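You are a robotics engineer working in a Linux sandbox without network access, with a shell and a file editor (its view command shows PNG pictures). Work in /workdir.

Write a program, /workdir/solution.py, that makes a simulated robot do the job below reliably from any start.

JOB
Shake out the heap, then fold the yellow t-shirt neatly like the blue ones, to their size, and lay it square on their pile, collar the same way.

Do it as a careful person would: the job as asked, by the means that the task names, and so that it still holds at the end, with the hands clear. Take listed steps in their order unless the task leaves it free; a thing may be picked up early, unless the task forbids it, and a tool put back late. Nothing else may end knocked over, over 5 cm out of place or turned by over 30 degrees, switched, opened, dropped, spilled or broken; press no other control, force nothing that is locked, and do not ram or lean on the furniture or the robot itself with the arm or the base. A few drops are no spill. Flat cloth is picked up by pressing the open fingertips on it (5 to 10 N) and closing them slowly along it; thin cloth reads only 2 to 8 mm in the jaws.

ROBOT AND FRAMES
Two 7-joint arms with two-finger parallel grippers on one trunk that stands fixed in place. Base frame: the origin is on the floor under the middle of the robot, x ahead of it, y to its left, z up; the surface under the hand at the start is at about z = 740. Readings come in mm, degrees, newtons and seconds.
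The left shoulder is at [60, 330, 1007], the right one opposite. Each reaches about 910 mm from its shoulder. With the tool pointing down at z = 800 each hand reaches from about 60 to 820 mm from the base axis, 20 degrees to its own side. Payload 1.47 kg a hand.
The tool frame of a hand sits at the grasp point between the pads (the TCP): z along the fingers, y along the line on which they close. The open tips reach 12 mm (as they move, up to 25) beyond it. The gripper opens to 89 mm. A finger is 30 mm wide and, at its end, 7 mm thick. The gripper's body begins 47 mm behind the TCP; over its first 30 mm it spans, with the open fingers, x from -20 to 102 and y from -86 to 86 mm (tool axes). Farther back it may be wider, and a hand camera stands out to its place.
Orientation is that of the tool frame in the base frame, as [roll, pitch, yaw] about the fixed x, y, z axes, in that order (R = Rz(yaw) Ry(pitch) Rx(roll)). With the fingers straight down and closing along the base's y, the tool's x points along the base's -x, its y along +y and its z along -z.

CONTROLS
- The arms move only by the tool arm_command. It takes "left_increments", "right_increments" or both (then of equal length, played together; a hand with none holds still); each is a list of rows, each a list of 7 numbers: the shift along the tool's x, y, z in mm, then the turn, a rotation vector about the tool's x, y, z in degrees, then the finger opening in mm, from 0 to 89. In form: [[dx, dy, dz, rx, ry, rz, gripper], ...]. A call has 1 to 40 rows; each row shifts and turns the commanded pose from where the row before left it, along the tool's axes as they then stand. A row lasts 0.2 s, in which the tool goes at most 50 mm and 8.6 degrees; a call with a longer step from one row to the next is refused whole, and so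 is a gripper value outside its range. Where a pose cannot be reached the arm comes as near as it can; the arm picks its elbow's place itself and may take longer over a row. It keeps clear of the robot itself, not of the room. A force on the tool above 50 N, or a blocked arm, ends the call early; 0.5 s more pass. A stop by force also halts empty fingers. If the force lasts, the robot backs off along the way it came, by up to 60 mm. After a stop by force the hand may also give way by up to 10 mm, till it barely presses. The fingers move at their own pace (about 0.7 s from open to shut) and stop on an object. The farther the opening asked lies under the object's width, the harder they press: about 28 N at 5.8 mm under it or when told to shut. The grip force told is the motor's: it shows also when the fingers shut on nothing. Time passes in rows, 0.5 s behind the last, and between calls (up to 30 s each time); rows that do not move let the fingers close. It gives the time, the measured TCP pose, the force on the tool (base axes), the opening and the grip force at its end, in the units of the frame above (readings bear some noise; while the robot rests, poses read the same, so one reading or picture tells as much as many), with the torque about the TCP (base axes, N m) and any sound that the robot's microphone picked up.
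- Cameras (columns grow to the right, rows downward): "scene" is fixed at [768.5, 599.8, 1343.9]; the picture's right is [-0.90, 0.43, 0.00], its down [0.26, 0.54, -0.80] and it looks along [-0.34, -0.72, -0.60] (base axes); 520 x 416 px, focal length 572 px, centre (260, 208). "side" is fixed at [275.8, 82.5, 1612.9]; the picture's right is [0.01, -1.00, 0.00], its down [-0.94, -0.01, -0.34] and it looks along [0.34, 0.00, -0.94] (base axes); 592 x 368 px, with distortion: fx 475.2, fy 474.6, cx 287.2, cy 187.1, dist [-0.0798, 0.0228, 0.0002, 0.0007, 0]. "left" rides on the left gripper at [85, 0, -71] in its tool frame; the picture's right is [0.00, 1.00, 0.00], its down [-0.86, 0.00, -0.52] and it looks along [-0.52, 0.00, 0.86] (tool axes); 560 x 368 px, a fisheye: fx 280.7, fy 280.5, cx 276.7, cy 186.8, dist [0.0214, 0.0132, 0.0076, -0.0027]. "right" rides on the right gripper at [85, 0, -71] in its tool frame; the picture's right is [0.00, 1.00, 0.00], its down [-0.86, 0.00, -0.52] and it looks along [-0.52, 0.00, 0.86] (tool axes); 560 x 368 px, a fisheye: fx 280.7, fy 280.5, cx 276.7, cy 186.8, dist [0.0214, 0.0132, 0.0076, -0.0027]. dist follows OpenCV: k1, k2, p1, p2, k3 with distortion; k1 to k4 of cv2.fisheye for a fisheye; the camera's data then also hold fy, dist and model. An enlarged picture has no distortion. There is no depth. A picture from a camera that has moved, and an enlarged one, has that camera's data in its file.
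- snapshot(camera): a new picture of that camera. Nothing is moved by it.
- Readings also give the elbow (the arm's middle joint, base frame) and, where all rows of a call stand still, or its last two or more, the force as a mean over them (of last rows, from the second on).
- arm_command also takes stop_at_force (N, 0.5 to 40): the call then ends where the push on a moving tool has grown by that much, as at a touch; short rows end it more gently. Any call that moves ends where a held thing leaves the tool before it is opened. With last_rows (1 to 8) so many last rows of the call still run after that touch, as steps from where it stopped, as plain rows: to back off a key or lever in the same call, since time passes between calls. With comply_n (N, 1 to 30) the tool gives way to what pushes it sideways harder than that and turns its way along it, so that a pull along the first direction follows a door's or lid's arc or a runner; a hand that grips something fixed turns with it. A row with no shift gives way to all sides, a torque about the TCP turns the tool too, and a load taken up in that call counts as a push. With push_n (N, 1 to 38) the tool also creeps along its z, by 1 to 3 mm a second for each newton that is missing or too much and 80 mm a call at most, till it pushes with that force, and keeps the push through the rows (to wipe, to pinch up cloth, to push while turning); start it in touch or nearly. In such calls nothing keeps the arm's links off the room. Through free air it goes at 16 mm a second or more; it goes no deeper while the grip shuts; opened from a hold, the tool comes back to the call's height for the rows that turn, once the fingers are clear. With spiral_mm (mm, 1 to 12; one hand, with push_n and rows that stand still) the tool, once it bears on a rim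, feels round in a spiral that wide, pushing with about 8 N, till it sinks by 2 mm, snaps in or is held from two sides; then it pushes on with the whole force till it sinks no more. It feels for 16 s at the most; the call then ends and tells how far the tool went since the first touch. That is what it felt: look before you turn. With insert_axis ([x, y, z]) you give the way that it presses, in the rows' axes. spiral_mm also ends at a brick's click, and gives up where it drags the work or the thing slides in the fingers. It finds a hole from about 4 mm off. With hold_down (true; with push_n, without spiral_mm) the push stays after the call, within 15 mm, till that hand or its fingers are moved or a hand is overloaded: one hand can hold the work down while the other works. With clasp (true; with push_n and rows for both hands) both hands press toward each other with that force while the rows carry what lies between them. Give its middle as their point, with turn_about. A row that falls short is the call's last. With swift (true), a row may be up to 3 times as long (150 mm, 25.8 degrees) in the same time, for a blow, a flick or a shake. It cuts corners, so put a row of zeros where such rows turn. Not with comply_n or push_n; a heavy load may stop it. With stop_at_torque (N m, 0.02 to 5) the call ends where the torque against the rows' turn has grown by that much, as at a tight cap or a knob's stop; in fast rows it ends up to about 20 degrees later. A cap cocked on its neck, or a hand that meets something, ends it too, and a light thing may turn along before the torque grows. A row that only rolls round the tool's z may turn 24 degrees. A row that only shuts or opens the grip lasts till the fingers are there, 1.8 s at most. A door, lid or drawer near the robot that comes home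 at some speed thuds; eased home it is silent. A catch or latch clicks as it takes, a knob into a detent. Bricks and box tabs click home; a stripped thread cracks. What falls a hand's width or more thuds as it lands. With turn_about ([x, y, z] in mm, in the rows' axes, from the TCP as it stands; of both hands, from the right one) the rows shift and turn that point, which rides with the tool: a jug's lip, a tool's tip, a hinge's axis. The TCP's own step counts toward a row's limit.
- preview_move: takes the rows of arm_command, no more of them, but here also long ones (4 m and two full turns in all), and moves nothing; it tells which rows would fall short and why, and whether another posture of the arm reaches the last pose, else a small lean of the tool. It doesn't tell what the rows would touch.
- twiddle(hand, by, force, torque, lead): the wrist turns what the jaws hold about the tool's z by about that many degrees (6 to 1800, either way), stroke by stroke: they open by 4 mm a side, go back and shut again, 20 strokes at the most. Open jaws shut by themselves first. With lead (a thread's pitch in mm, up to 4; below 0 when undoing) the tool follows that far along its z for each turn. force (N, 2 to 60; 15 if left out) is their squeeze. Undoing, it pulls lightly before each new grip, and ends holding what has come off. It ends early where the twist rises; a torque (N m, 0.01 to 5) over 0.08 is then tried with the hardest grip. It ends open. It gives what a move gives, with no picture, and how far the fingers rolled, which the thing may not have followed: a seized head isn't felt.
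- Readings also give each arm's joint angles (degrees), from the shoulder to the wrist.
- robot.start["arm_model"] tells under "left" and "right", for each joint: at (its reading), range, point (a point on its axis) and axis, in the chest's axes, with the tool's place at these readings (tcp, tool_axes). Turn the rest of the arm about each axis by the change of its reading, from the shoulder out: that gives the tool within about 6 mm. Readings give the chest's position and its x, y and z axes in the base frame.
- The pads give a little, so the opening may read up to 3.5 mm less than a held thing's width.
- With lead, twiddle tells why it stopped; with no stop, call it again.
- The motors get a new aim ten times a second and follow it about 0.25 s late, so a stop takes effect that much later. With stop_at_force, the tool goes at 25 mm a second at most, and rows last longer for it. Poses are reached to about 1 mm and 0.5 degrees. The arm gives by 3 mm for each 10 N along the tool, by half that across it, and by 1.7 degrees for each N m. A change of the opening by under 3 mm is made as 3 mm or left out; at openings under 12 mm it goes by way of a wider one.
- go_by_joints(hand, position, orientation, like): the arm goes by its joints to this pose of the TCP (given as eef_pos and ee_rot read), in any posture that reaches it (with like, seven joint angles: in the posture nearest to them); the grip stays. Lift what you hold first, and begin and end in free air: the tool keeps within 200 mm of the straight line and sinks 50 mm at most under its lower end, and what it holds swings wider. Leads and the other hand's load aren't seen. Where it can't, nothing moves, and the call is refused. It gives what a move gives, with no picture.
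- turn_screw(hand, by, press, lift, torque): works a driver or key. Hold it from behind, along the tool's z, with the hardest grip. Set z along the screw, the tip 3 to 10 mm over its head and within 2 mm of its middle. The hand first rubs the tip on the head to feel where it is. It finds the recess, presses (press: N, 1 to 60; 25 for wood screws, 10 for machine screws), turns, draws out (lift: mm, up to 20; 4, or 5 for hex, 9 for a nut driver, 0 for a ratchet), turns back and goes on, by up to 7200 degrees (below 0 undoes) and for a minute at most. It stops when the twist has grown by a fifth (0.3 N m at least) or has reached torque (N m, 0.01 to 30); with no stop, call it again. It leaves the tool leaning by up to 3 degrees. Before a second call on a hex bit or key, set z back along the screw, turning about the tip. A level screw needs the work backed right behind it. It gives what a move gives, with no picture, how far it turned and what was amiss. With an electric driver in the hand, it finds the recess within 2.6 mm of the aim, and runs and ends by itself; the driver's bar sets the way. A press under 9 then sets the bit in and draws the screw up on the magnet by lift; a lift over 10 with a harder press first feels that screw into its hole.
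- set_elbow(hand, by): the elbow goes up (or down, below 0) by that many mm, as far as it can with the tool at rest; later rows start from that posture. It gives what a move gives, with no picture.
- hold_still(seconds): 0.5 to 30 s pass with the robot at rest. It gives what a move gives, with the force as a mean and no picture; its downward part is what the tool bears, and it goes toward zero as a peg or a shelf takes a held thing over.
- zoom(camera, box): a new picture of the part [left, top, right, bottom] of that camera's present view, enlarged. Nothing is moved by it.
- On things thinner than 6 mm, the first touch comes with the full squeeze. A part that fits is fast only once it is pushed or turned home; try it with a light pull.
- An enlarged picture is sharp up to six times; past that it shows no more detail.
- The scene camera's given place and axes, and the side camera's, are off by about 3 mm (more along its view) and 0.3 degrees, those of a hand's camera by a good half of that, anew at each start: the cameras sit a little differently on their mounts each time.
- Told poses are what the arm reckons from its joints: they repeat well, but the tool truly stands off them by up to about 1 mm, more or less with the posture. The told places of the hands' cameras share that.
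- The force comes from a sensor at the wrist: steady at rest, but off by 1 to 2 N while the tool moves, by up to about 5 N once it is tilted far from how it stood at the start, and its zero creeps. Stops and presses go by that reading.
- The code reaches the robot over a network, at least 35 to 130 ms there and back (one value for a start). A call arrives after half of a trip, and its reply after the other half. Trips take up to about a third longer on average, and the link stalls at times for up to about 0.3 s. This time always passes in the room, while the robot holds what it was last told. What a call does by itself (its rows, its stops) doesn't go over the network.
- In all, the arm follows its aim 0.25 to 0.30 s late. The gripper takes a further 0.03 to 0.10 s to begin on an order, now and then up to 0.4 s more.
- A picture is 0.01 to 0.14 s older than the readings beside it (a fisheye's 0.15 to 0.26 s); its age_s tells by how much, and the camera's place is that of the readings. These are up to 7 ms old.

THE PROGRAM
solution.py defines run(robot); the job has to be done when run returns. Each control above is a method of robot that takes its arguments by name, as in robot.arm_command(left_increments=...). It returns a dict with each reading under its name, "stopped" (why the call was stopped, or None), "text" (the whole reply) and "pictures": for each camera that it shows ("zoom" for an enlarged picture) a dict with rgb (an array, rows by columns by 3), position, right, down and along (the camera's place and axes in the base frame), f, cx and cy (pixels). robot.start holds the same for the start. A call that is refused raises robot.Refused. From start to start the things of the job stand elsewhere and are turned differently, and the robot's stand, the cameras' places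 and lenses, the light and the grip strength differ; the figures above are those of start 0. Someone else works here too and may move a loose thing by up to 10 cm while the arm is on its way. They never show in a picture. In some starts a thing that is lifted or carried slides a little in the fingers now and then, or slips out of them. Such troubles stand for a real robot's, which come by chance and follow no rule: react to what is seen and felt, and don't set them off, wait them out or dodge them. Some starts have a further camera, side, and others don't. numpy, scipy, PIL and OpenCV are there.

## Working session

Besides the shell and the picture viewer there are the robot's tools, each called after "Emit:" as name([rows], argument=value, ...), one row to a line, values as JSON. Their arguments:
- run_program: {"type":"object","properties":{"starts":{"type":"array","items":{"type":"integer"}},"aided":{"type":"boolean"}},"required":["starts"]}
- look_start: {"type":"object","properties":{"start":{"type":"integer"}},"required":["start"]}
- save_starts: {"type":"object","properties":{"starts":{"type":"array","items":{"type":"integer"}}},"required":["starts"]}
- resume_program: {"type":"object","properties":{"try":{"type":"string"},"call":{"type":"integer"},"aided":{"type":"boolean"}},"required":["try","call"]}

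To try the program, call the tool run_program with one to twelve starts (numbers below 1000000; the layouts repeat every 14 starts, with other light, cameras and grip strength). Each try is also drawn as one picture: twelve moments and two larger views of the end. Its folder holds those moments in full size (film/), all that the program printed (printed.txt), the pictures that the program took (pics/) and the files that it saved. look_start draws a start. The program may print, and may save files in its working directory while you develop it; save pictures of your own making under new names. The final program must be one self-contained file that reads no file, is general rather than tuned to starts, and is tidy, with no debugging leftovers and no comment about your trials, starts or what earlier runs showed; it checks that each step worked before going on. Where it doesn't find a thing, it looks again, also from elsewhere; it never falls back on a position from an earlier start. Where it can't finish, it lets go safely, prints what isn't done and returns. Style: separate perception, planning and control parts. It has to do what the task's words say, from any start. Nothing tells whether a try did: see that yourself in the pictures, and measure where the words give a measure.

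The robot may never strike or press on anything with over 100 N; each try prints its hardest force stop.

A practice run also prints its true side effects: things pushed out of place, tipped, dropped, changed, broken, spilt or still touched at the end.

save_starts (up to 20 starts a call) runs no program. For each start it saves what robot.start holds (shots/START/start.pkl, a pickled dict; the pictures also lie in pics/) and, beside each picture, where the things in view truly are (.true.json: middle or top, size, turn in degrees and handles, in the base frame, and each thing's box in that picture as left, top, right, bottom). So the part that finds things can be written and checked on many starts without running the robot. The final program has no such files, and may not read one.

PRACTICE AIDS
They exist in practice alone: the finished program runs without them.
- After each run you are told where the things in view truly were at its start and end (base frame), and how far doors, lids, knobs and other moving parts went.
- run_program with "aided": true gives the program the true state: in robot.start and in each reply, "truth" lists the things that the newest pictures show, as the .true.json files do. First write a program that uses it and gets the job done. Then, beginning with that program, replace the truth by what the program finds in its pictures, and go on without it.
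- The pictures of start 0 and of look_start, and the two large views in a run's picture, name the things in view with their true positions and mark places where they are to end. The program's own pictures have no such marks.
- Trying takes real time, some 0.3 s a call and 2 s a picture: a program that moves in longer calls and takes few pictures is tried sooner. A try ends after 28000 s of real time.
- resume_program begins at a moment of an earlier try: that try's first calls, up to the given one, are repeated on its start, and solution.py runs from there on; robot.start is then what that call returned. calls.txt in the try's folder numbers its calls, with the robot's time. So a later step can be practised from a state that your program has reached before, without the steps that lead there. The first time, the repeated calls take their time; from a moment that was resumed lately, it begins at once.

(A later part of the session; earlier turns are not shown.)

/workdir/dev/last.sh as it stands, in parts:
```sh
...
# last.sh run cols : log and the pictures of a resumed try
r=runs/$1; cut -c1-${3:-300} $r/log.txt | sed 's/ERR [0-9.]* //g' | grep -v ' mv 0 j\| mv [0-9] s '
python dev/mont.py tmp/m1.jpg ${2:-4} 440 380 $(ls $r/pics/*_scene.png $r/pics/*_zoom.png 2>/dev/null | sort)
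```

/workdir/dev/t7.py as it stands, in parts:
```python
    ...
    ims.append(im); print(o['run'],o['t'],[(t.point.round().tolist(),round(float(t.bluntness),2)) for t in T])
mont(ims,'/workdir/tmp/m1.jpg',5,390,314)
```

```bash
cd /workdir; for s in 100 101 102 103 104 105 106 107 108 111 112 113; do echo "== $s"; grep -E "STATE|SIDE|CENTRED|NEAT|SLID|SETBACK|STACK" runs/024_start$s/log.txt | sed 's/model [0-9]* [0-9]* //' | cut -c1-7,14-175; done
```

```text
== 100
 109.2  STATE shake merit 0.3 shoulders [0,0] hem 0.55 sides 0 collar 0 creased 308 front False up 149 [555,-35] area 64756
 123.7  SETBACK stopped in row 1 (right hand): the held thing left the tool; the commanded pose is now the measured one
 135.2  STATE other merit 0.16 shoulders [0,0.75] hem 0 sides 0 collar 0 creased 692 front False up 73 [348,-43] area 23120
 155.9  SETBACK no corner of the shirt shows
 163.4  STATE other merit 0.21 shoulders [0,0] hem 0.27 sides 0 collar 0 creased 7608 front False up 5.61 [356,-165] area 40828
 242.3  STATE shake merit 0.3 shoulders [0.5,1] hem 0 sides 0 collar 1 creased 3968 front False up 49 [259,-83] area 75788
 316.5  STATE shake merit 0.36 shoulders [0,0] hem 0.75 sides 0 collar 0 creased 3820 front False up -136 [505,221] area 56804
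 344.7  STATE hem merit 0.27 shoulders [0,0] hem 1 sides 0 collar 0 creased 10104 front False up -1.51 [364,87] area 68444
 374.5  STATE hem merit 0.25 shoulders [1,0] hem 0 sides 0 collar 0.56 creased 5136 front True up 140 [834,-63] area 81720
 450.5  STATE shake merit 0.22 shoulders [0,0] hem 0.42 sides 0 collar 0 creased 6736 front False up -150 [555,177] area 60376
 531.0  STATE shake merit 0.43 shoulders [0.88,1] hem 0 sides 0 collar 1 creased 1540 front False up 46 [275,-54] area 79652
 562.6  STATE shoulders merit 0.45 shoulders [0,0] hem 1 sides 0.42 collar 0 creased 3572 front False up -15.11 [393,91] area 116408
 590.4  STATE hem merit 0.65 shoulders [1,1] hem 1 sides 1 collar 1 creased 452 front True up -180 [773,79] area 138780
 618.4  SIDE 0.74 [3.97] creased 804
 646.0  SIDE 0.79 [0,0] creased 44
 646.0  CENTRED [0.85,-0] -0.04
 676.7  NEAT [544,14.55] 178 size 191 218 out 3.58 fill 0.92 collar [0.96,99] creases 2176
 697.7  NEAT [547,18.16] 14.05 size 192 219 out 5.81 fill 0.91 collar [2.76,96] creases 3144
 732.9  NEAT [774,636] 10.08 size 193 218 out 5.1 fill 0.92 collar [-1.85,99] creases 3440
 746.4  SLID -110 0.2
 786.5  NEAT [518,596] 9.56 size 194 220 out 8.51 fill 0.91 collar [5.44,102] creases 3208
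 786.5  STACK uncovered 0 turn -0.75 off [0.41,4.52] []
== 101
 108.9  STATE shake merit 0.58 shoulders [0,0] hem 1 sides 1 collar 0 creased 120 front False up -176 [697,103] area 111924
 137.7  STATE hem merit 0.76 shoulders [1,1] hem 0.58 sides 1 collar 1 creased 3568 front True up 0.47 [360,73] area 139416
 168.6  STATE shoulders merit 0.76 shoulders [1,1] hem 1 sides 1 collar 1 creased 52 front True up -1.53 [349,70] area 135240
 196.0  STATE hem merit 0.78 shoulders [1,1] hem 1 sides 1 collar 1 creased 68 front True up -2.41 [368,73] area 140760
 220.8  SIDE 0.83 [1.18] creased 1292
 248.9  SIDE 0.66 [0,4.99] creased 236
 248.9  CENTRED [-1.25,-0] -0.72
 281.7  NEAT [579,5] -4.35 size 191 223 out 7.5 fill 0.92 collar [13.38,101] creases 2404
 314.5  NEAT [789,616] 12.1 size 193 223 out 8.8 fill 0.92 collar [12.27,101] creases 3424
 329.1  SLID -109 1.57
 371.1  NEAT [591,564] 7.55 size 192 220 out 8.77 fill 0.92 collar [6.59,103] creases 3208
 371.1  STACK uncovered 0 turn 5.26 off [-7.23,1.28] []
== 102
  95.2  STATE shake merit 0.13 shoulders [0,0] hem 0 sides 0 collar 0 creased 7044 front False up 139 [493,-139] area 40736
 170.4  STATE shake merit 0.47 shoulders [1,1] hem 0 sides 0 collar 1 creased 2244 front False up 36 [246,-135] area 87704
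 199.8  STATE shoulders merit 0.64 shoulders [1,1] hem 0.36 sides 0.25 collar 1 creased 80 front False up 2.76 [349,-14.81] area 133632
 226.3  STATE hem merit 0.71 shoulders [1,1] hem 1 sides 1 collar 1 creased 152 front True up 179 [758,0.83] area 141164
 253.9  SIDE 0.71 [3.71] creased 96
 282.4  SIDE 0.77 [0,0] creased 444
 282.4  CENTRED [1.64,-0] -0.23
 314.4  NEAT [530,-23] -180 size 194 220 out 3.81 fill 0.93 collar [-7.79,101] creases 1572
 334.5  NEAT [531,-24] -32 size 188 226 out 4.05 fill 0.93 collar [1.39,104] creases 2944
 351.6  NEAT [832,293] -26 size 190 226 out 5 fill 0.93 collar [-2.64,104] creases 4400
 365.4  SLID -109 1.82
 393.1  NEAT [564,425] -27 size 192 227 out 5.39 fill 0.93 collar [-1.68,108] creases 3408
 393.1  STACK uncovered 0 turn 1.57 off [-3.21,3.55] []
== 103
  88.5  STATE shake merit 0.55 shoulders [1,1] hem 0 sides 0 collar 1 creased 576 front True up 39 [302,-133] area 96112
 115.7  STATE shoulders merit 0.58 shoulders [0.75,1] hem 0.91 sides 1 collar 0.81 creased 12 front True up 3.88 [352,-14.98] area 127084
 147.9  STATE hem merit 0.69 shoulders [1,1] hem 1 sides 1 collar 1 creased 12 front True up -0.78 [369,3.44] area 135664
 174.4  SIDE 0.7 [0] creased 28
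 199.3  SIDE 0.58 [4.95,1.19] creased 56
 199.3  CENTRED [15.71,0] -2.16
 231.7  NEAT [582,-22] -3.84 size 181 227 out 4.56 fill 0.95 collar [6.5,105] creases 2444
 263.0  NEAT [829,374] -22 size 182 230 out 4.5 fill 0.93 collar [9.73,105] creases 3624
 275.3  SLID -110 1.44
 314.4  NEAT [612,467] -23 size 191 233 out 10.86 fill 0.91 collar [16.04,105] creases 3492
 314.4  STACK uncovered 0 turn 1.26 off [-6.53,-4.72] []
== 104
  94.6  STATE shake merit 0.2 shoulders [1,1] hem 0 sides 0 collar 1 creased 136 front False up 5.55 [112,-5.96] area 50568
 171.9  STATE shake merit 0.25 shoulders [0,0.38] hem 0 sides 0 collar 0 creased 5656 front False up 125 [505,-137] area 72072
 251.1  STATE shake merit 0.26 shoulders [0,0] hem 0.17 sides 0 collar 0 creased 5116 front False up 131 [497,-140] area 59876
 330.6  STATE shake merit 0.5 shoulders [0.88,1] hem 0 sides 0 collar 1 creased 600 front False up 36 [265,-103] area 94840
 360.4  STATE shoulders merit 0.53 shoulders [0.88,1] hem 0.36 sides 0 collar 1 creased 1180 front False up 2.5 [339,-2.46] area 129748
 386.8  STATE hem merit 0.63 shoulders [1,1] hem 1 sides 1 collar 1 creased 664 front True up 177 [760,-1.5] area 136312
 412.9  SIDE 0.67 [3.44] creased 48
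 439.1  SIDE 0.85 [0,0] creased 0
 439.1  CENTRED [1.03,-0] -0.3
 468.2  NEAT [527,-11.16] 175 size 195 226 out 4.39 fill 0.93 collar [-1.81,106] creases 1384
 487.9  NEAT [527,-10.57] 22 size 198 227 out 5 fill 0.92 collar [-6.14,108] creases 2796
 523.1  NEAT [802,537] 18.41 size 198 226 out 8.49 fill 0.91 collar [-5.98,108] creases 3848
 536.8  SLID -109 1.6
 576.4  NEAT [544,472] 13.74 size 197 225 out 6.45 fill 0.91 collar [-3.74,109] creases 3644
 576.4  STACK uncovered 0 turn 2.35 off [2.78,0.78] []
== 105
  98.6  STATE shake merit 0.44 shoulders [0,1] hem 0 sides 0 collar 0.25 creased 868 front False up 114 [501,-165] area 81124
 111.3  SETBACK stopped in row 1 (left hand): the arm was blocked (hand on the other arm); the commanded pose is now the measured one
 126.2  STATE other merit 0.17 shoulders [0.88,0] hem 0 sides 0 collar 0.62 creased 12 front True up 146 [879,-117] area 30340
 204.2  STATE shake merit 0.42 shoulders [1,1] hem 0 sides 0 collar 1 creased 1672 front False up 39 [255,-142] area 87768
 233.5  STATE shoulders merit 0.58 shoulders [0.5,1] hem 0.36 sides 0.83 collar 0.81 creased 692 front False up -0.33 [343,-18.27] area 131956
 258.4  STATE hem merit 0.73 shoulders [1,1] hem 0.82 sides 1 collar 1 creased 52 front True up 175 [756,-1.37] area 141632
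 283.6  SIDE 0.71 [2.71] creased 36
 312.6  SIDE 0.71 [0.41,5.87] creased 108
 312.6  CENTRED [6.4,0] -1
 342.7  NEAT [524,-0.1] 174 size 199 220 out 4.42 fill 0.92 collar [12.11,100] creases 1224
 362.5  NEAT [523,9.63] 21 size 201 221 out 4.42 fill 0.92 collar [10.94,100] creases 3504
 394.5  NEAT [807,510] 16.51 size 200 222 out 5.12 fill 0.92 collar [9.58,103] creases 4244
 408.3  SLID -108 2.59
 449.4  NEAT [556,449] 14.73 size 208 221 out 11.32 fill 0.89 collar [8.63,105] creases 3556
 449.4  STACK uncovered 0 turn 0.33 off [2.14,-0.62] []
== 106
  96.2  STATE shake merit 0.24 shoulders [0,0] hem 0.36 sides 0 collar 0 creased 208 front False up 150 [557,-40] area 61408
 164.6  STATE shake merit 0.36 shoulders [0,0] hem 0.08 sides 0 collar 0 creased 6544 front False up -143 [540,219] area 66284
 239.8  STATE shake merit 0.57 shoulders [0,0] hem 1 sides 1 collar 0 creased 0 front False up -176 [707,73] area 103604
 267.9  STATE hem merit 0.52 shoulders [1,1] hem 0.18 sides 0 collar 0.38 creased 9812 front False up -1.06 [367,78] area 130032
 298.3  STATE shoulders merit 0.53 shoulders [1,1] hem 0.27 sides 0 collar 1 creased 1408 front False up -4.88 [357,101] area 126540
 325.5  STATE hem merit 0.45 shoulders [1,1] hem 0.17 sides 0 collar 1 creased 536 front True up -177 [775,84] area 130428
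 353.1  STATE shoulders merit 0.71 shoulders [1,1] hem 1 sides 1 collar 1 creased 1072 front False up 4.53 [377,53] area 135952
 377.4  STATE hem merit 0.64 shoulders [1,1] hem 1 sides 1 collar 1 creased 108 front True up 179 [778,68] area 134364
 405.8  SIDE 0.73 [3.6] creased 24
 434.7  SIDE 0.66 [1.11,4.14] creased 12
 434.7  CENTRED [15.92,-0] -2.53
 465.6  NEAT [543,11.46] 177 size 179 227 out 3.85 fill 0.94 collar [11.14,106] creases 1248
 487.2  NEAT [555,3.39] -12.91 size 182 232 out 7.68 fill 0.9 collar [11.57,104] creases 3148
 523.3  NEAT [799,544] -5.08 size 182 232 out 6.2 fill 0.92 collar [12.91,106] creases 3172
 536.2  SLID -111 -1.1
 576.0  NEAT [545,561] -10.52 size 184 232 out 7.4 fill 0.92 collar [8.98,109] creases 2128
 576.0  STACK uncovered 0 turn 5.74 off [-8.46,-1.77] []
== 107
 102.3  STATE shake merit 0.22 shoulders [0,0] hem 0.42 sides 0 collar 0 creased 5340 front False up -134 [523,173] area 69340
 180.3  STATE shake merit 0.29 shoulders [0,0] hem 0.45 sides 0 collar 0 creased 4576 front False up 138 [521,-54] area 61904
 253.5  STATE shake merit 0.33 shoulders [0,0] hem 0.45 sides 0 collar 0 creased 5692 front False up 134 [532,-55] area 67084
 331.6  STATE shake merit 0.28 shoulders [0,0] hem 0.82 sides 0 collar 0 creased 6004 front False up 137 [513,-73] area 61908
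 364.1  STATE hem merit 0.56 shoulders [1,0] hem 0.75 sides 0 collar 0.94 creased 3484 front False up -2.85 [350,80] area 118744
 371.6  SETBACK the right hand holds no cloth
 381.4  STATE other merit 0.52 shoulders [1,0] hem 0.75 sides 0 collar 0.69 creased 3324 front False up -2.33 [347,79] area 116296
 411.3  STATE hem merit 0.59 shoulders [1,1] hem 0.73 sides 0.5 collar 1 creased 4980 front True up -180 [781,75] area 127492
 440.5  STATE shoulders merit 0.67 shoulders [1,1] hem 0.36 sides 0.5 collar 1 creased 120 front False up -4.98 [357,85] area 134836
 468.6  STATE hem merit 0.6 shoulders [1,1] hem 0.42 sides 1 collar 1 creased 3016 front True up 177 [778,83] area 135904
 496.3  STATE shoulders merit 0.84 shoulders [1,1] hem 1 sides 1 collar 1 creased 8 front False up -0.81 [362,77] area 139048
 523.4  STATE hem merit 0.63 shoulders [1,1] hem 1 sides 1 collar 1 creased 320 front True up 179 [775,69] area 137180
 550.1  SIDE 0.7 [1.26] creased 64
 579.8  SIDE 0.72 [1.07,2.79] creased 1300
 579.8  CENTRED [-6.79,-0] 1.47
 609.3  NEAT [543,16.47] 179 size 191 221 out 7.24 fill 0.92 collar [6.27,103] creases 1572
 630.3  NEAT [548,25] 17.24 size 195 221 out 9.72 fill 0.89 collar [12.3,96] creases 2692
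 664.3  NEAT [785,595] 13.55 size 195 223 out 9.83 fill 0.89 collar [14.8,98] creases 3316
 679.2  SLID -113 -2.57
 721.9  NEAT [590,562] 13.74 size 194 219 out 8.6 fill 0.91 collar [12.22,101] creases 2788
 721.9  STACK uncovered 0 turn -1.11 off [7.93,4.11] []
== 108
  93.2  STATE shake merit 0.55 shoulders [1,1] hem 0 sides 0 collar 1 creased 556 front True up 36 [295,-141] area 92216
 120.8  STATE shoulders merit 0.58 shoulders [1,1] hem 0.27 sides 0.33 collar 1 creased 424 front True up -0.5 [354,-19.84] area 128464
 152.3  STATE hem merit 0.66 shoulders [1,1] hem 1 sides 1 collar 1 creased 0 front True up -0.24 [375,-22] area 134432
 180.0  SIDE 0.71 [1.3] creased 656
 207.2  SIDE 0.77 [0,0] creased 172
 207.2  CENTRED [0.53,-0] -0.19
 243.8  NEAT [593,0.13] -0.29 size 188 218 out 3.66 fill 0.92 collar [11.32,100] creases 2280
 257.8  NEAT [602,-13.18] 25 size 186 222 out 3.47 fill 0.93 collar [14.78,102] creases 2168
 291.5  NEAT [775,395] 33 size 184 224 out 2.89 fill 0.94 collar [17.51,104] creases 2464
 304.1  SLID -109 0
 344.6  NEAT [648,332] 34 size 192 221 out 14.26 fill 0.9 collar [24,100] creases 3324
 344.6  STACK uncovered 0 turn -4.78 off [1.26,-0.02] []
== 111
 102.8  STATE shake merit 0.26 shoulders [1,0] hem 0 sides 0 collar 0.81 creased 2036 front False up -55 [252,150] area 58312
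 183.4  STATE shake merit 0.5 shoulders [0.88,1] hem 0 sides 0 collar 1 creased 980 front True up 52 [282,-146] area 83040
 212.7  STATE shoulders merit 0.48 shoulders [0.75,1] hem 0 sides 0 collar 1 creased 592 front True up -1.39 [358,14.05] area 121224
 241.2  STATE hem merit 0.58 shoulders [1,1] hem 0.36 sides 0 collar 1 creased 4 front True up 2.04 [376,16.77] area 130580
 272.4  STATE shoulders merit 0.64 shoulders [0.75,1] hem 1 sides 1 collar 1 creased 20 front True up 1.96 [354,-16.51] area 133348
 304.5  STATE hem merit 0.63 shoulders [1,1] hem 0.91 sides 1 collar 1 creased 0 front True up -0.58 [372,17.71] area 127908
 332.3  SIDE 0.61 [1.03] creased 76
 356.0  SIDE 0.59 [0,0] creased 48
 356.0  CENTRED [-2.93,-0] 0.49
 391.9  NEAT [584,-16.99] -3.98 size 194 233 out 2.74 fill 0.94 collar [10.95,111] creases 2908
 423.1  NEAT [840,398] 5.17 size 199 235 out 6.12 fill 0.94 collar [13.98,111] creases 2956
 437.2  SLID -112 -0.68
 478.5  NEAT [604,379] 5.68 size 205 242 out 7.63 fill 0.91 collar [11.95,115] creases 2780
 478.5  STACK uncovered 0 turn 1.43 off [-5.4,1.69] []
== 112
  97.2  STATE shake merit 0.52 shoulders [1,1] hem 0 sides 0 collar 1 creased 2160 front False up 37 [264,-35] area 88448
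 124.5  STATE shoulders merit 0.63 shoulders [1,1] hem 0.91 sides 1 collar 1 creased 16 front True up 3.09 [344,57] area 130776
 157.9  STATE hem merit 0.62 shoulders [1,1] hem 1 sides 1 collar 1 creased 0 front True up -0.31 [371,56] area 130828
 187.2  SIDE 0.8 [0] creased 12
 212.7  SIDE 0.67 [0,0.05] creased 688
 212.7  CENTRED [-9.81,0] 1.39
 250.0  NEAT [591,11.86] 1.27 size 184 222 out 6.71 fill 0.93 collar [-3.97,101] creases 2328
 283.9  NEAT [786,589] 19.91 size 186 222 out 5.32 fill 0.93 collar [-4.32,101] creases 3148
 299.5  SLID -106 3.43
 342.2  NEAT [649,529] 16.74 size 191 223 out 6.85 fill 0.92 collar [-5.06,105] creases 2812
 342.2  STACK uncovered 0 turn 4.71 off [-7.52,0.3] []
== 113
 108.8  STATE shake merit 0.29 shoulders [0,1] hem 0.17 sides 0 collar 0 creased 5176 front False up 128 [535,-134] area 74276
 192.8  STATE shake merit 0.27 shoulders [0,0] hem 0.08 sides 0 collar 0 creased 5556 front False up 126 [532,-121] area 68172
 266.8  STATE shake merit 0.51 shoulders [1,1] hem 0 sides 0 collar 1 creased 3312 front False up 39 [280,-122] area 90244
 295.8  STATE shoulders merit 0.55 shoulders [1,0.88] hem 0.36 sides 1 collar 1 creased 304 front False up 3.38 [349,-31] area 124336
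 322.7  STATE hem merit 0.66 shoulders [1,1] hem 0.83 sides 1 collar 1 creased 0 front True up 177 [781,1.65] area 134916
 351.2  SIDE 0.64 [2.63] creased 168
 361.8  SETBACK the right hand holds no cloth
 372.0  SIDE 0.31 [3.35,65] creased 1172
 398.0  SIDE 0.7 [0.67,4.89] creased 356
 398.0  CENTRED [4.31,0] -0.5
 429.8  NEAT [550,-14.67] 171 size 213 212 out 13.25 fill 0.87 collar [16.15,98] creases 1324
 429.8  SETBACK the shirt is not neat: its size is off, a part sticks out, it is not square
 436.6  STATE other merit 0.22 shoulders [0,0] hem 0 sides 0 collar 0 creased 980 front True up 168 [642,-92] area 39844
 520.4  STATE shake merit 0.41 shoulders [1,1] hem 0 sides 0 collar 1 creased 728 front False up -44 [244,125] area 74132
 551.4  STATE shoulders merit 0.49 shoulders [0.38,0] hem 1 sides 0.42 collar 0 creased 1060 front False up 21 [419,-70] area 116252
 578.6  STATE hem merit 0.79 shoulders [1,1] hem 1 sides 1 collar 1 creased 0 front True up -180 [779,-5.5] area 138484
 606.2  SIDE 0.81 [2.34] creased 28
 636.3  SIDE 0.82 [0,4.48] creased 40
 636.3  CENTRED [1.71,0] -1.18
 667.0  NEAT [548,22] 178 size 189 218 out 9 fill 0.9 collar [-4.58,102] creases 1328
 688.3  NEAT [550,24] 19.37 size 187 219 out 8.06 fill 0.91 collar [1.5,103] creases 2680
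 721.5  NEAT [813,434] 13.76 size 189 222 out 8.42 fill 0.91 collar [0.24,103] creases 3600
 736.0  SLID -104 3.86
 778.6  NEAT [610,381] 15.09 size 193 218 out 8.72 fill 0.9 collar [2.36,103] creases 3184
 778.6  STACK uncovered 0 turn -0.93 off [-0.63,2.47] []
```

```bash
cd /workdir; cat > dev/finals.py <<'E'
# python dev/finals.py run starts : first packet look, final top view, side peek
import sys,glob,cv2,numpy as np
run=sys.argv[1]; tiles=[]
for s in sys.argv[2:]:
    zs=[]
    for f in sorted(glob.glob(f'/workdir/runs/{run}_start{s}/pics/*_zoom.png')):
        zs.append(cv2.imread(f))
    ims=[]
    for im in zs[-2:]:
        h,w=im.shape[:2]; r=int(min(h,w)*0.44); ims.append(cv2.resize(im[h//2-r:h//2+r,w//2-r:w//2+r],(330,330),interpolation=cv2.INTER_AREA))
    cv2.putText(ims[0],s,(5,25),0,0.8,(255,255,255),2); tiles.append(np.hstack(ims))
while len(tiles)%3: tiles.append(tiles[0]*0)
cv2.imwrite('/workdir/tmp/m1.jpg',np.vstack([np.hstack(tiles[i:i+3]) for i in range(0,len(tiles),3)]),[1,92])
E
python dev/finals.py 024 100 101 102 103 104 105 106 107 108 111 112 113
```

```text
(no output)
```

View /workdir/tmp/m1.jpg

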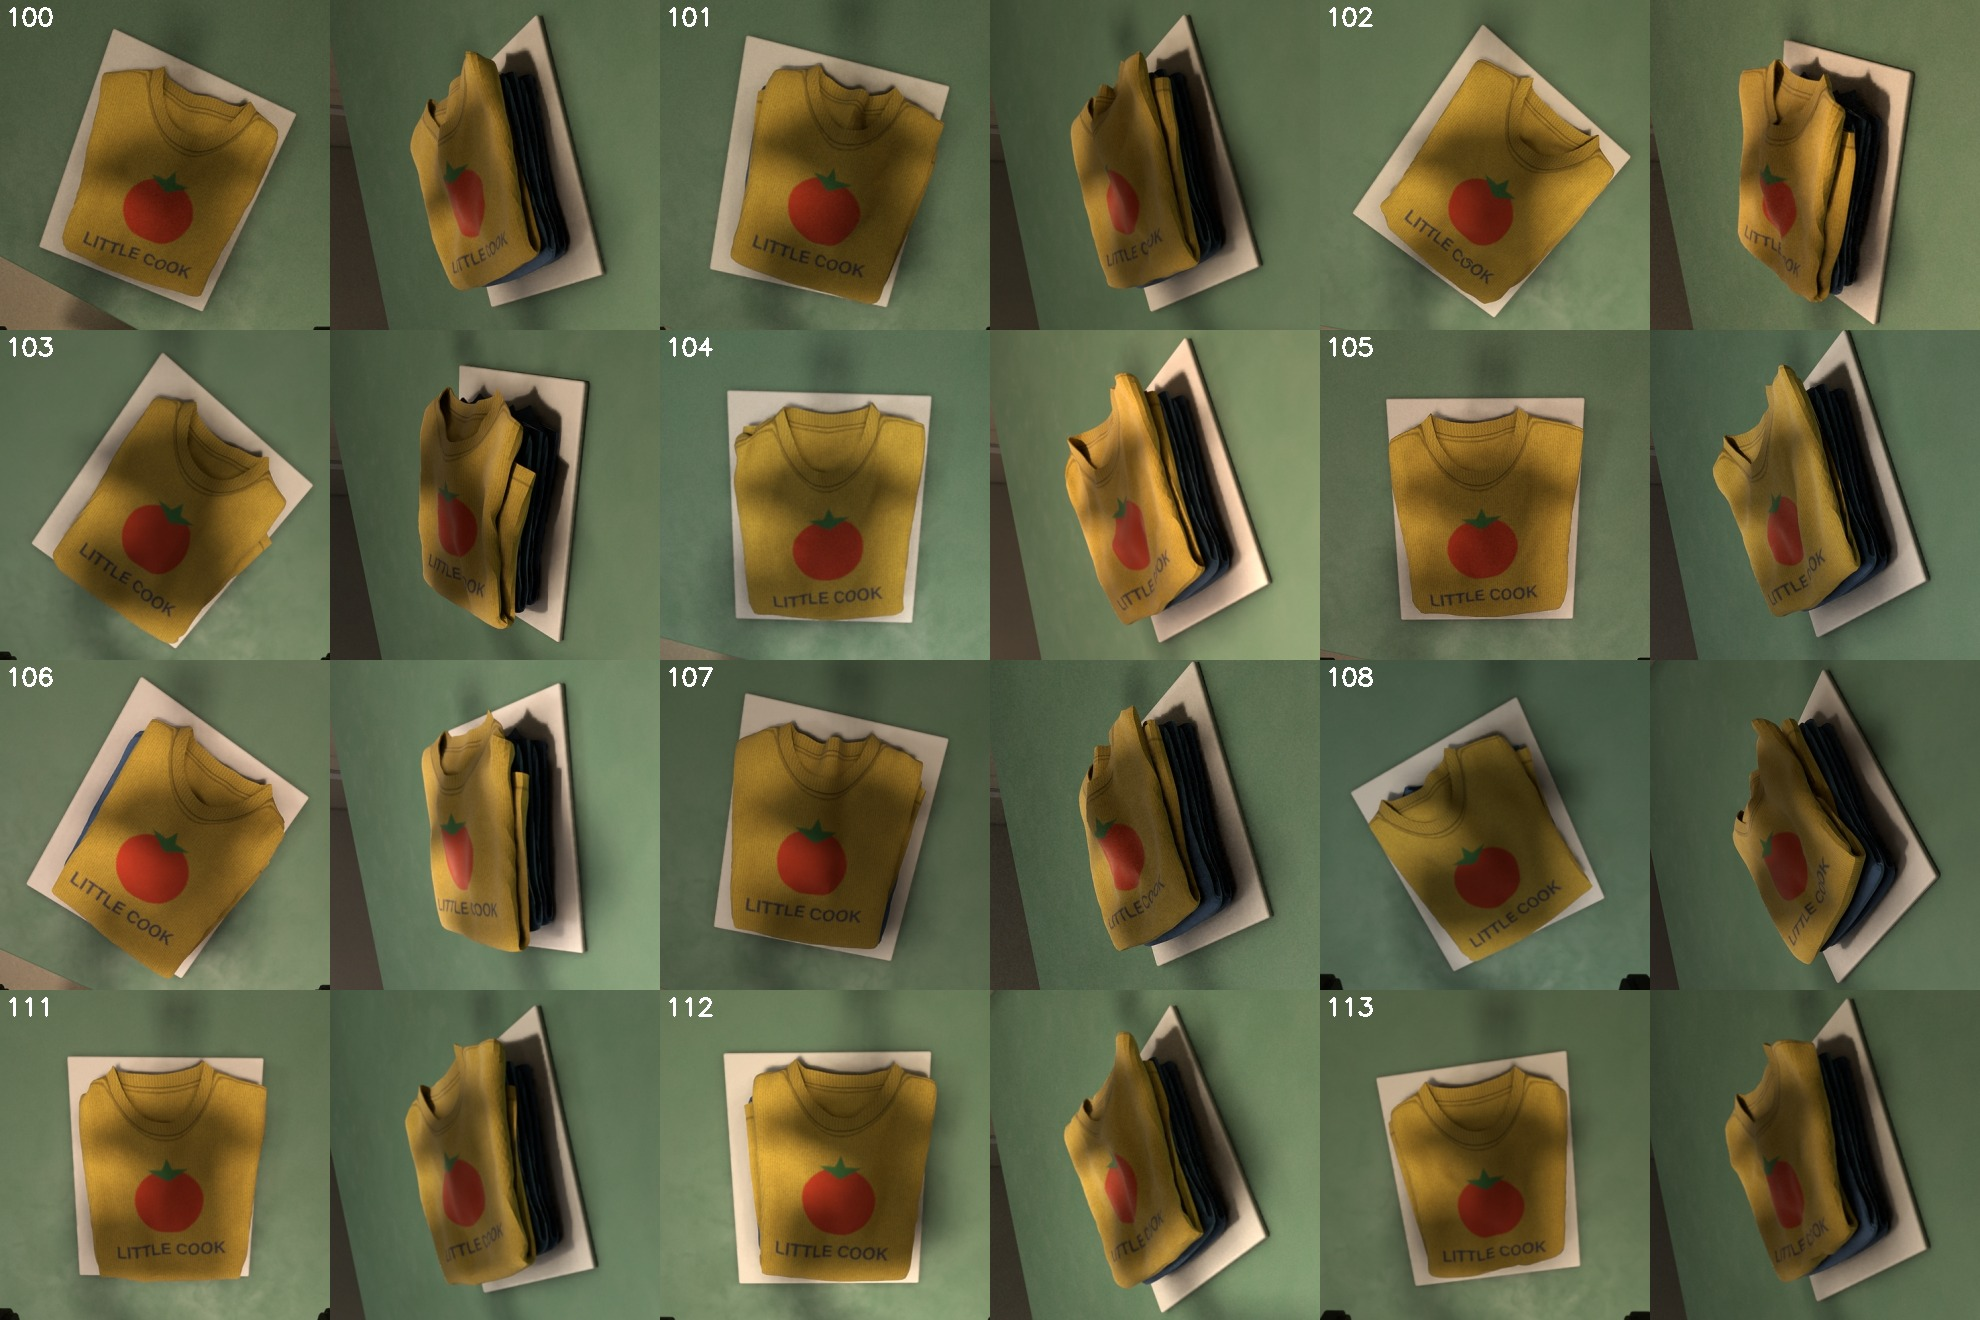

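```bash
cd /workdir; python - <<'E'
import glob,cv2,numpy as np
rows=[]
for s in (100,102,104,105,106,107,111,113):
    fs=sorted(glob.glob(f'runs/024_start{s}/d*_laid.jpg'))[1:]
    ims=[cv2.resize(cv2.imread(f)[110:400,235:555],(240,218),interpolation=cv2.INTER_AREA) for f in fs[:8]]
    while len(ims)<8: ims.append(np.zeros((218,240,3),np.uint8))
    cv2.putText(ims[0],str(s),(5,25),0,0.8,(255,255,255),2)
    rows.append(np.hstack(ims))
cv2.imwrite('tmp/m1.jpg',np.vstack(rows),[1,90])
E
awk '$1>=98 && $1<=118' runs/024_start105/log.txt | cut -c1-330; echo; awk '$1>=109 && $1<=158' runs/024_start100/log.txt | cut -c1-260
```

```text
  98.6   755s   mv 2 s L [544,190,1197] y -70 l [6,-16] g 89 F [0.1,0.2,-0.2] R [544,-190,1197] y 70 l [6,16] g 89 F [0.1,-0.3,-0.1]  | [[402,-249,742],[625,-120,742],[579,231,751],[598,17,742]] [425,217,742] 0.58 775 M [477,28,746] C [[377,238],[390,-247],[632,-120],[589,226]]
  98.6   759s STATE shake merit 0.44 shoulders [0,1] hem 0 sides 0 collar 0.25 creased 868 front False up 114 [501,-165] area 81124
  98.6   760s costs [364,182]
 102.5   764s   mv 6 s L [456,230,829] y 24 l [0,0] g 42 F [1.3,2.8,0.6] R [412,142,828] y 9 l [0,0] g 42 F [-0.6,-2.2,-0.1]  | [[402,-249,742],[625,-120,742],[579,231,751],[598,17,742]] [425,217,742] 0.58 775 M [477,28,746] C [[377,238],[390,-247],[632,-120],[589,226]]
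 103.7   773s   mv 3  L [454,230,769] y 24 l [0,0] g 42 F [0.7,3.9,3.1] R [412,143,770] y 9 l [0,1] g 43 F [-1.1,-4,3.1]  | [[401,-248,742],[625,-120,742],[579,231,751],[598,17,742]] [426,217,742] 0.58 766 M [477,28,746] C [[380,235],[390,-246],[632,-120],[589,226]]
 103.7   773s PLAN left at [462,209] closing -66 slant 0 open 42 yaw 24 lean [0,0] cost 9.06 end lean [3,-8]
 103.7   773s PLAN right at [412,122] closing -81 slant 0 open 42 yaw 9 lean [0,0] cost 23 end lean [3,8]
 105.9   802s   mv 8 p L [462,211,767] y 24 l [0,-1] g 2.9 F [-3.7,5.5,8.2] R [417,125,770] y 9 l [1,1] g 3.3 F [2.6,-0.9,6] ERR 6.17  | [[401,-245,742],[624,-118,742],[577,233,751],[598,19,742]] [424,201,742] 0.56 776 M [477,27,746] C [[383,197],[389,-243],[632,-119],[588,227]]
 108.7   836s   mv 11  L [409,48,1180] y 54 l [0,-1] g 2.9 F [-1.3,13.2,2.4] R [409,-50,1178] y 39 l [0,1] g 2.9 F [1.4,-13.3,-3.6] ERR 5.29  | [[450,-119,786],[443,-46,797],[455,114,1078],[372,-40,912]] [355,-4,1086] 0.15 1177 M [397,-39,993] C [[426,109],[317,-93],[464,-116],[455,114]]
 109.5   844s   mv 1  L [410,47,1180] y 54 l [1,-2] g 2.9 F [-1.8,16.6,2.2] ERR 5.14 R [410,-50,1179] y 39 l [-1,1] g 2.9 F [2.1,-16.4,-2.9] ERR 6.08  | [[439,-105,783],[441,-41,795],[456,113,1078],[373,-27,915]] [357,-3,1086] 0.14 1178 M [396,-34,993] C [[428,106],[313,-76],[454,-104],[456,113]]
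 110.5   852s   mv 1  L [407,52,1177] y 54 l [0,1] g 2.9 F [-0.4,0.7,-0.8] ERR 8.21 R [405,-54,1180] y 40 l [0,-1] g 2.9 F [0.2,-0.7,0.1] ERR 5.31  | [[441,-108,784],[438,-47,796],[456,120,1077],[363,-37,916]] [347,-9,1088] 0.15 1175 M [392,-39,993] C [[305,-89],[455,-103],[456,120],[439,121]]
 110.5   852s stretched 117 15.8 -16.5
 111.3   858s   mv 1  L [407,52,1178] y 54 l [0,1] g 2.9 F [-0.4,0.7,-0.1] ERR 9.56 R [405,-54,1179] y 40 l [0,-1] g 2.9 F [0.6,-0.7,-0.4] ERR 10.51 stopped in row 1 (left hand): the arm was blocked (hand on the other arm); the commanded pose is now the measured one | [[448,-111,785],[441,-46,796],[452,121,1076],[370,-36,915]] [
 111.3   858s   tx stopped in row 1 (left hand): the arm was blocked (hand on the other arm); the commanded pose is now the measured one
 111.3   858s SETBACK stopped in row 1 (left hand): the arm was blocked (hand on the other arm); the commanded pose is now the measured one
 113.5   875s   mv 4  L [563,54,1179] y 54 l [5,-3] g 2.9 F [0.3,-0.2,-0.1] R [562,-54,1179] y 40 l [5,3] g 2.9 F [-0.1,0.7,-0.7]  | [[614,-107,784],[594,-39,796],[603,123,1077],[528,-35,914]] [508,-2,1081] 0.15 1176 M [555,-35,990] C [[577,110],[477,-88],[627,-101],[603,123]]
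 115.5   895s   mv 7  L [566,54,876] y 54 l [0,0] g 2.9 F [0.2,-0.5,0.4] R [562,-52,877] y 40 l [0,0] g 2.9 F [0,0.6,0.1]  | [[607,-113,747],[577,-27,742],[605,108,767],[538,-31,763]] [529,1,781] 0.18 874 M [560,-38,782] C [[489,-131],[607,-113],[605,108],[573,97]]

 109.2  1063s   mv 2 s L [543,261,1197] y -70 l [6,-16] g 89 F [-0.1,-0.1,0.5] R [545,-119,1197] y 70 l [6,16] g 89 F [0.1,0.1,0.1]  | [[630,101,753],[484,-155,754],[394,-161,750],[434,291,745]] [503,71,742] 0.45 778 M [452,56,751] C [[386,294],[394,-161],[484
 109.2  1067s STATE shake merit 0.3 shoulders [0,0] hem 0.55 sides 0 collar 0 creased 308 front False up 149 [555,-35] area 64756
 109.2  1070s costs [83]
 114.0  1074s   mv 5 s L [641,109,822] y -136 l [-22,-20] g 36 F [-0.8,-0.1,-0.5] R [492,-128,828] y 59 l [0,0] g 36 F [0.2,-0.2,0.2]  | [[630,101,753],[484,-155,754],[394,-161,750],[434,291,745]] [503,71,742] 0.45 778 M [452,56,751] C [[386,294],[394,-161],[4
 115.3  1082s   mv 3  L [621,88,773] y -136 l [-21,-21] g 36 F [-0.4,-0.1,0.4] R [492,-129,769] y 59 l [0,0] g 36 F [0,-0.3,0.4]  | [[626,100,752],[482,-157,753],[394,-161,750],[434,291,745]] [503,71,742] 0.45 778 M [452,56,751] C [[387,294],[394,-161],[482,-1
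 115.3  1082s PLAN left at [601,93] closing 134 slant 0 open 36 yaw -136 lean [-22,-21] cost 62 end lean [12,0]
 115.3  1082s PLAN right at [478,-119] closing 149 slant 0 open 36 yaw 59 lean [0,0] cost 22 end lean [12,0]
 117.5  1113s   mv 8 p L [608,97,771] y -136 l [-21,-21] g 2.8 F [1.6,-1.5,7] R [480,-119,768] y 58 l [0,0] g 6.7 F [1.5,-1.2,6.8]  | [[615,105,754],[471,-140,749],[394,-161,748],[434,291,745]] [503,70,742] 0.42 778 M [452,56,751] C [[389,295],[394,-161],[471,
 121.4  1156s   mv 12  L [542,196,1214] y -106 l [3,0] g 2.8 F [0,-0.6,0.4] ERR 6.22 R [538,-53,1214] y 89 l [9,3] g 6.4 F [0.1,0.2,-0.2] ERR 5.04  | [[547,214,1203],[545,-69,1192],[586,-48,845],[583,250,849]] [537,68,779] 0.11 1206 M [542,77,974] C [[530,257]
 122.4  1166s   mv 1  L [540,194,1213] y -106 l [7,0] g 2.8 F [0.1,-0.6,-0.4] ERR 6.61 R [538,-49,1214] y 89 l [10,2] g 6.4 F [0.1,0,-0.4]  | [[546,212,1203],[545,-66,1194],[585,-67,847],[559,254,846]] [541,64,778] 0.13 1206 M [540,75,974] C [[505,249],[531,-9
 123.7  1179s   mv 1  L [540,204,1214] y -106 l [8,0] g 2.5 F [-0.2,-0.2,-0.2] ERR 5.41 R [538,-61,1214] y 89 l [10,1] g 0 F [0.1,0.4,-0.1] stopped in row 1 (right hand): the held thing left the tool; the commanded pose is now the measured one | [[545,222,1204
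 123.7  1179s   tx stopped in row 1 (right hand): the held thing left the tool; the commanded pose is now the measured one
 123.7  1179s SETBACK stopped in row 1 (right hand): the held thing left the tool; the commanded pose is now the measured one
 125.6  1193s   mv 1  L [566,204,1216] y -106 l [3,-1] g 2.8 F [-0.1,-0.2,0.3] R [562,-64,1214] y 89 l [11,6] g 0 F [0.1,0.1,0.1]  | [[571,223,1204],[598,143,916],[493,162,744],[578,278,849]] [574,221,747] 0.11 1205 M [556,216,909] C [[479,172],[605,140],[592,
 128.6  1227s   mv 8  L [567,204,876] y -106 l [0,0] g 2.8 F [-0.3,0,0.5] R [567,-61,876] y 89 l [0,0] g 0 F [0.1,0.1,0.2]  | [[571,222,865],[644,196,743],[492,163,745],[542,285,747]] [580,230,742] 0.17 865 M [555,210,771] C [[467,200],[608,129],[656,215],[551
 130.5  1243s   mv 4  L [566,204,920] y -106 l [0,0] g 40 F [-0.1,0.1,0] R [566,-62,920] y 89 l [0,0] g 40 F [0.5,-0.3,0]  | [[628,231,793],[644,196,743],[492,163,745],[542,284,747]] [580,230,742] 0.17 835 M [557,211,771] C [[467,200],[609,129],[656,215],[551,
 132.6  1254s   mv 0 j R [545,-119,1197] y 70 l [6,16] g 40 F [0.3,0,0]  | [[629,232,793],[644,196,743],[492,163,745],[542,284,747]] [580,230,742] 0.17 835 M [557,211,771] C [[467,200],[609,129],[656,215],[551,302]]
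 134.1  1256s   mv 0 j L [544,261,1197] y -70 l [6,-16] g 40 F [-0.1,0,-0.2]  | [[629,232,793],[644,196,743],[492,163,745],[542,284,747]] [580,230,742] 0.17 835 M [557,211,771] C [[467,200],[609,129],[656,215],[551,302]]
 135.2  1257s   mv 2 s L [545,261,1197] y -70 l [5,-16] g 89 F [0,0,0.4] R [544,-120,1197] y 70 l [6,16] g 89 F [0.2,0.5,0.2]  | [[629,232,793],[644,196,743],[492,163,745],[542,284,747]] [580,230,742] 0.17 835 M [557,211,771] C [[467,200],[609,129],[656,215],[
 135.2  1261s STATE other merit 0.16 shoulders [0,0.75] hem 0 sides 0 collar 0 creased 692 front False up 73 [348,-43] area 23120
 137.6  1263s   mv 3 s L [330,478,1126] y -40 l [0,0] g 89 F [-0.5,-0.5,0.2]  | [[629,232,793],[644,196,743],[492,163,745],[542,284,747]] [580,230,742] 0.17 835 M [557,211,771] C [[467,200],[609,129],[656,215],[551,302]]
 139.3  1265s   mv 5 s R [606,187,879] y 17 l [29,9] g 64 F [1.3,-0.3,1.3]  | [[629,232,793],[644,196,743],[492,163,745],[542,284,747]] [580,230,742] 0.17 835 M [557,211,771] C [[467,200],[609,129],[656,215],[551,302]]
 140.7  1277s   mv 4  R [633,198,774] y 17 l [29,9] g 64 F [-0.2,0.6,2.9]  | [[650,240,752],[644,196,741],[493,163,745],[541,286,747]] [581,230,741] 0.17 822 M [565,213,764] C [[482,169],[658,166],[653,242],[491,274]]
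 140.7  1277s PLAN right at [639,198] closing -73 slant 0 open 64 yaw 17 lean [29,9] cost 41 end lean 
 145.3  1340s   mv 8 p R [638,201,774] y 17 l [29,10] g 10.1 F [-0.1,1.6,8.5] ERR 7.9  | [[657,220,753],[645,200,741],[492,163,745],[551,289,747]] [584,227,741] 0.17 821 M [570,210,764] C [[467,200],[540,131],[668,207],[564,299]]
 152.6  1439s   mv 29  R [465,-199,849] y 70 l [0,-1] g 8.4 F [-0.2,-0.1,-0.2]  | [[447,-199,809],[474,-211,798],[475,8,759],[394,-48,767]] [467,-45,742] 0.24 883 M [441,-140,783] C [[384,-221],[461,-262],[517,-12],[348,-31]]
 154.0  1456s   mv 0 j L [462,259,1137] y -80 l [3,-17] g 89 F [0.2,-0.2,0.1]  | [[447,-199,809],[474,-211,798],[475,7,759],[394,-48,767]] [467,-45,742] 0.24 883 M [441,-140,783] C [[384,-221],[461,-262],[517,-12],[348,-31]]
 155.9  1479s   mv 2 s L [460,262,1137] y -80 l [3,-17] g 89 F [-0.1,0,0.6]  | [[447,-199,809],[475,-211,798],[475,7,759],[394,-48,767]] [467,-45,742] 0.24 883 M [441,-140,783] C [[384,-221],[461,-262],[517,-12],[348,-31]]
 155.9  1482s SETBACK no corner of the shirt shows
```

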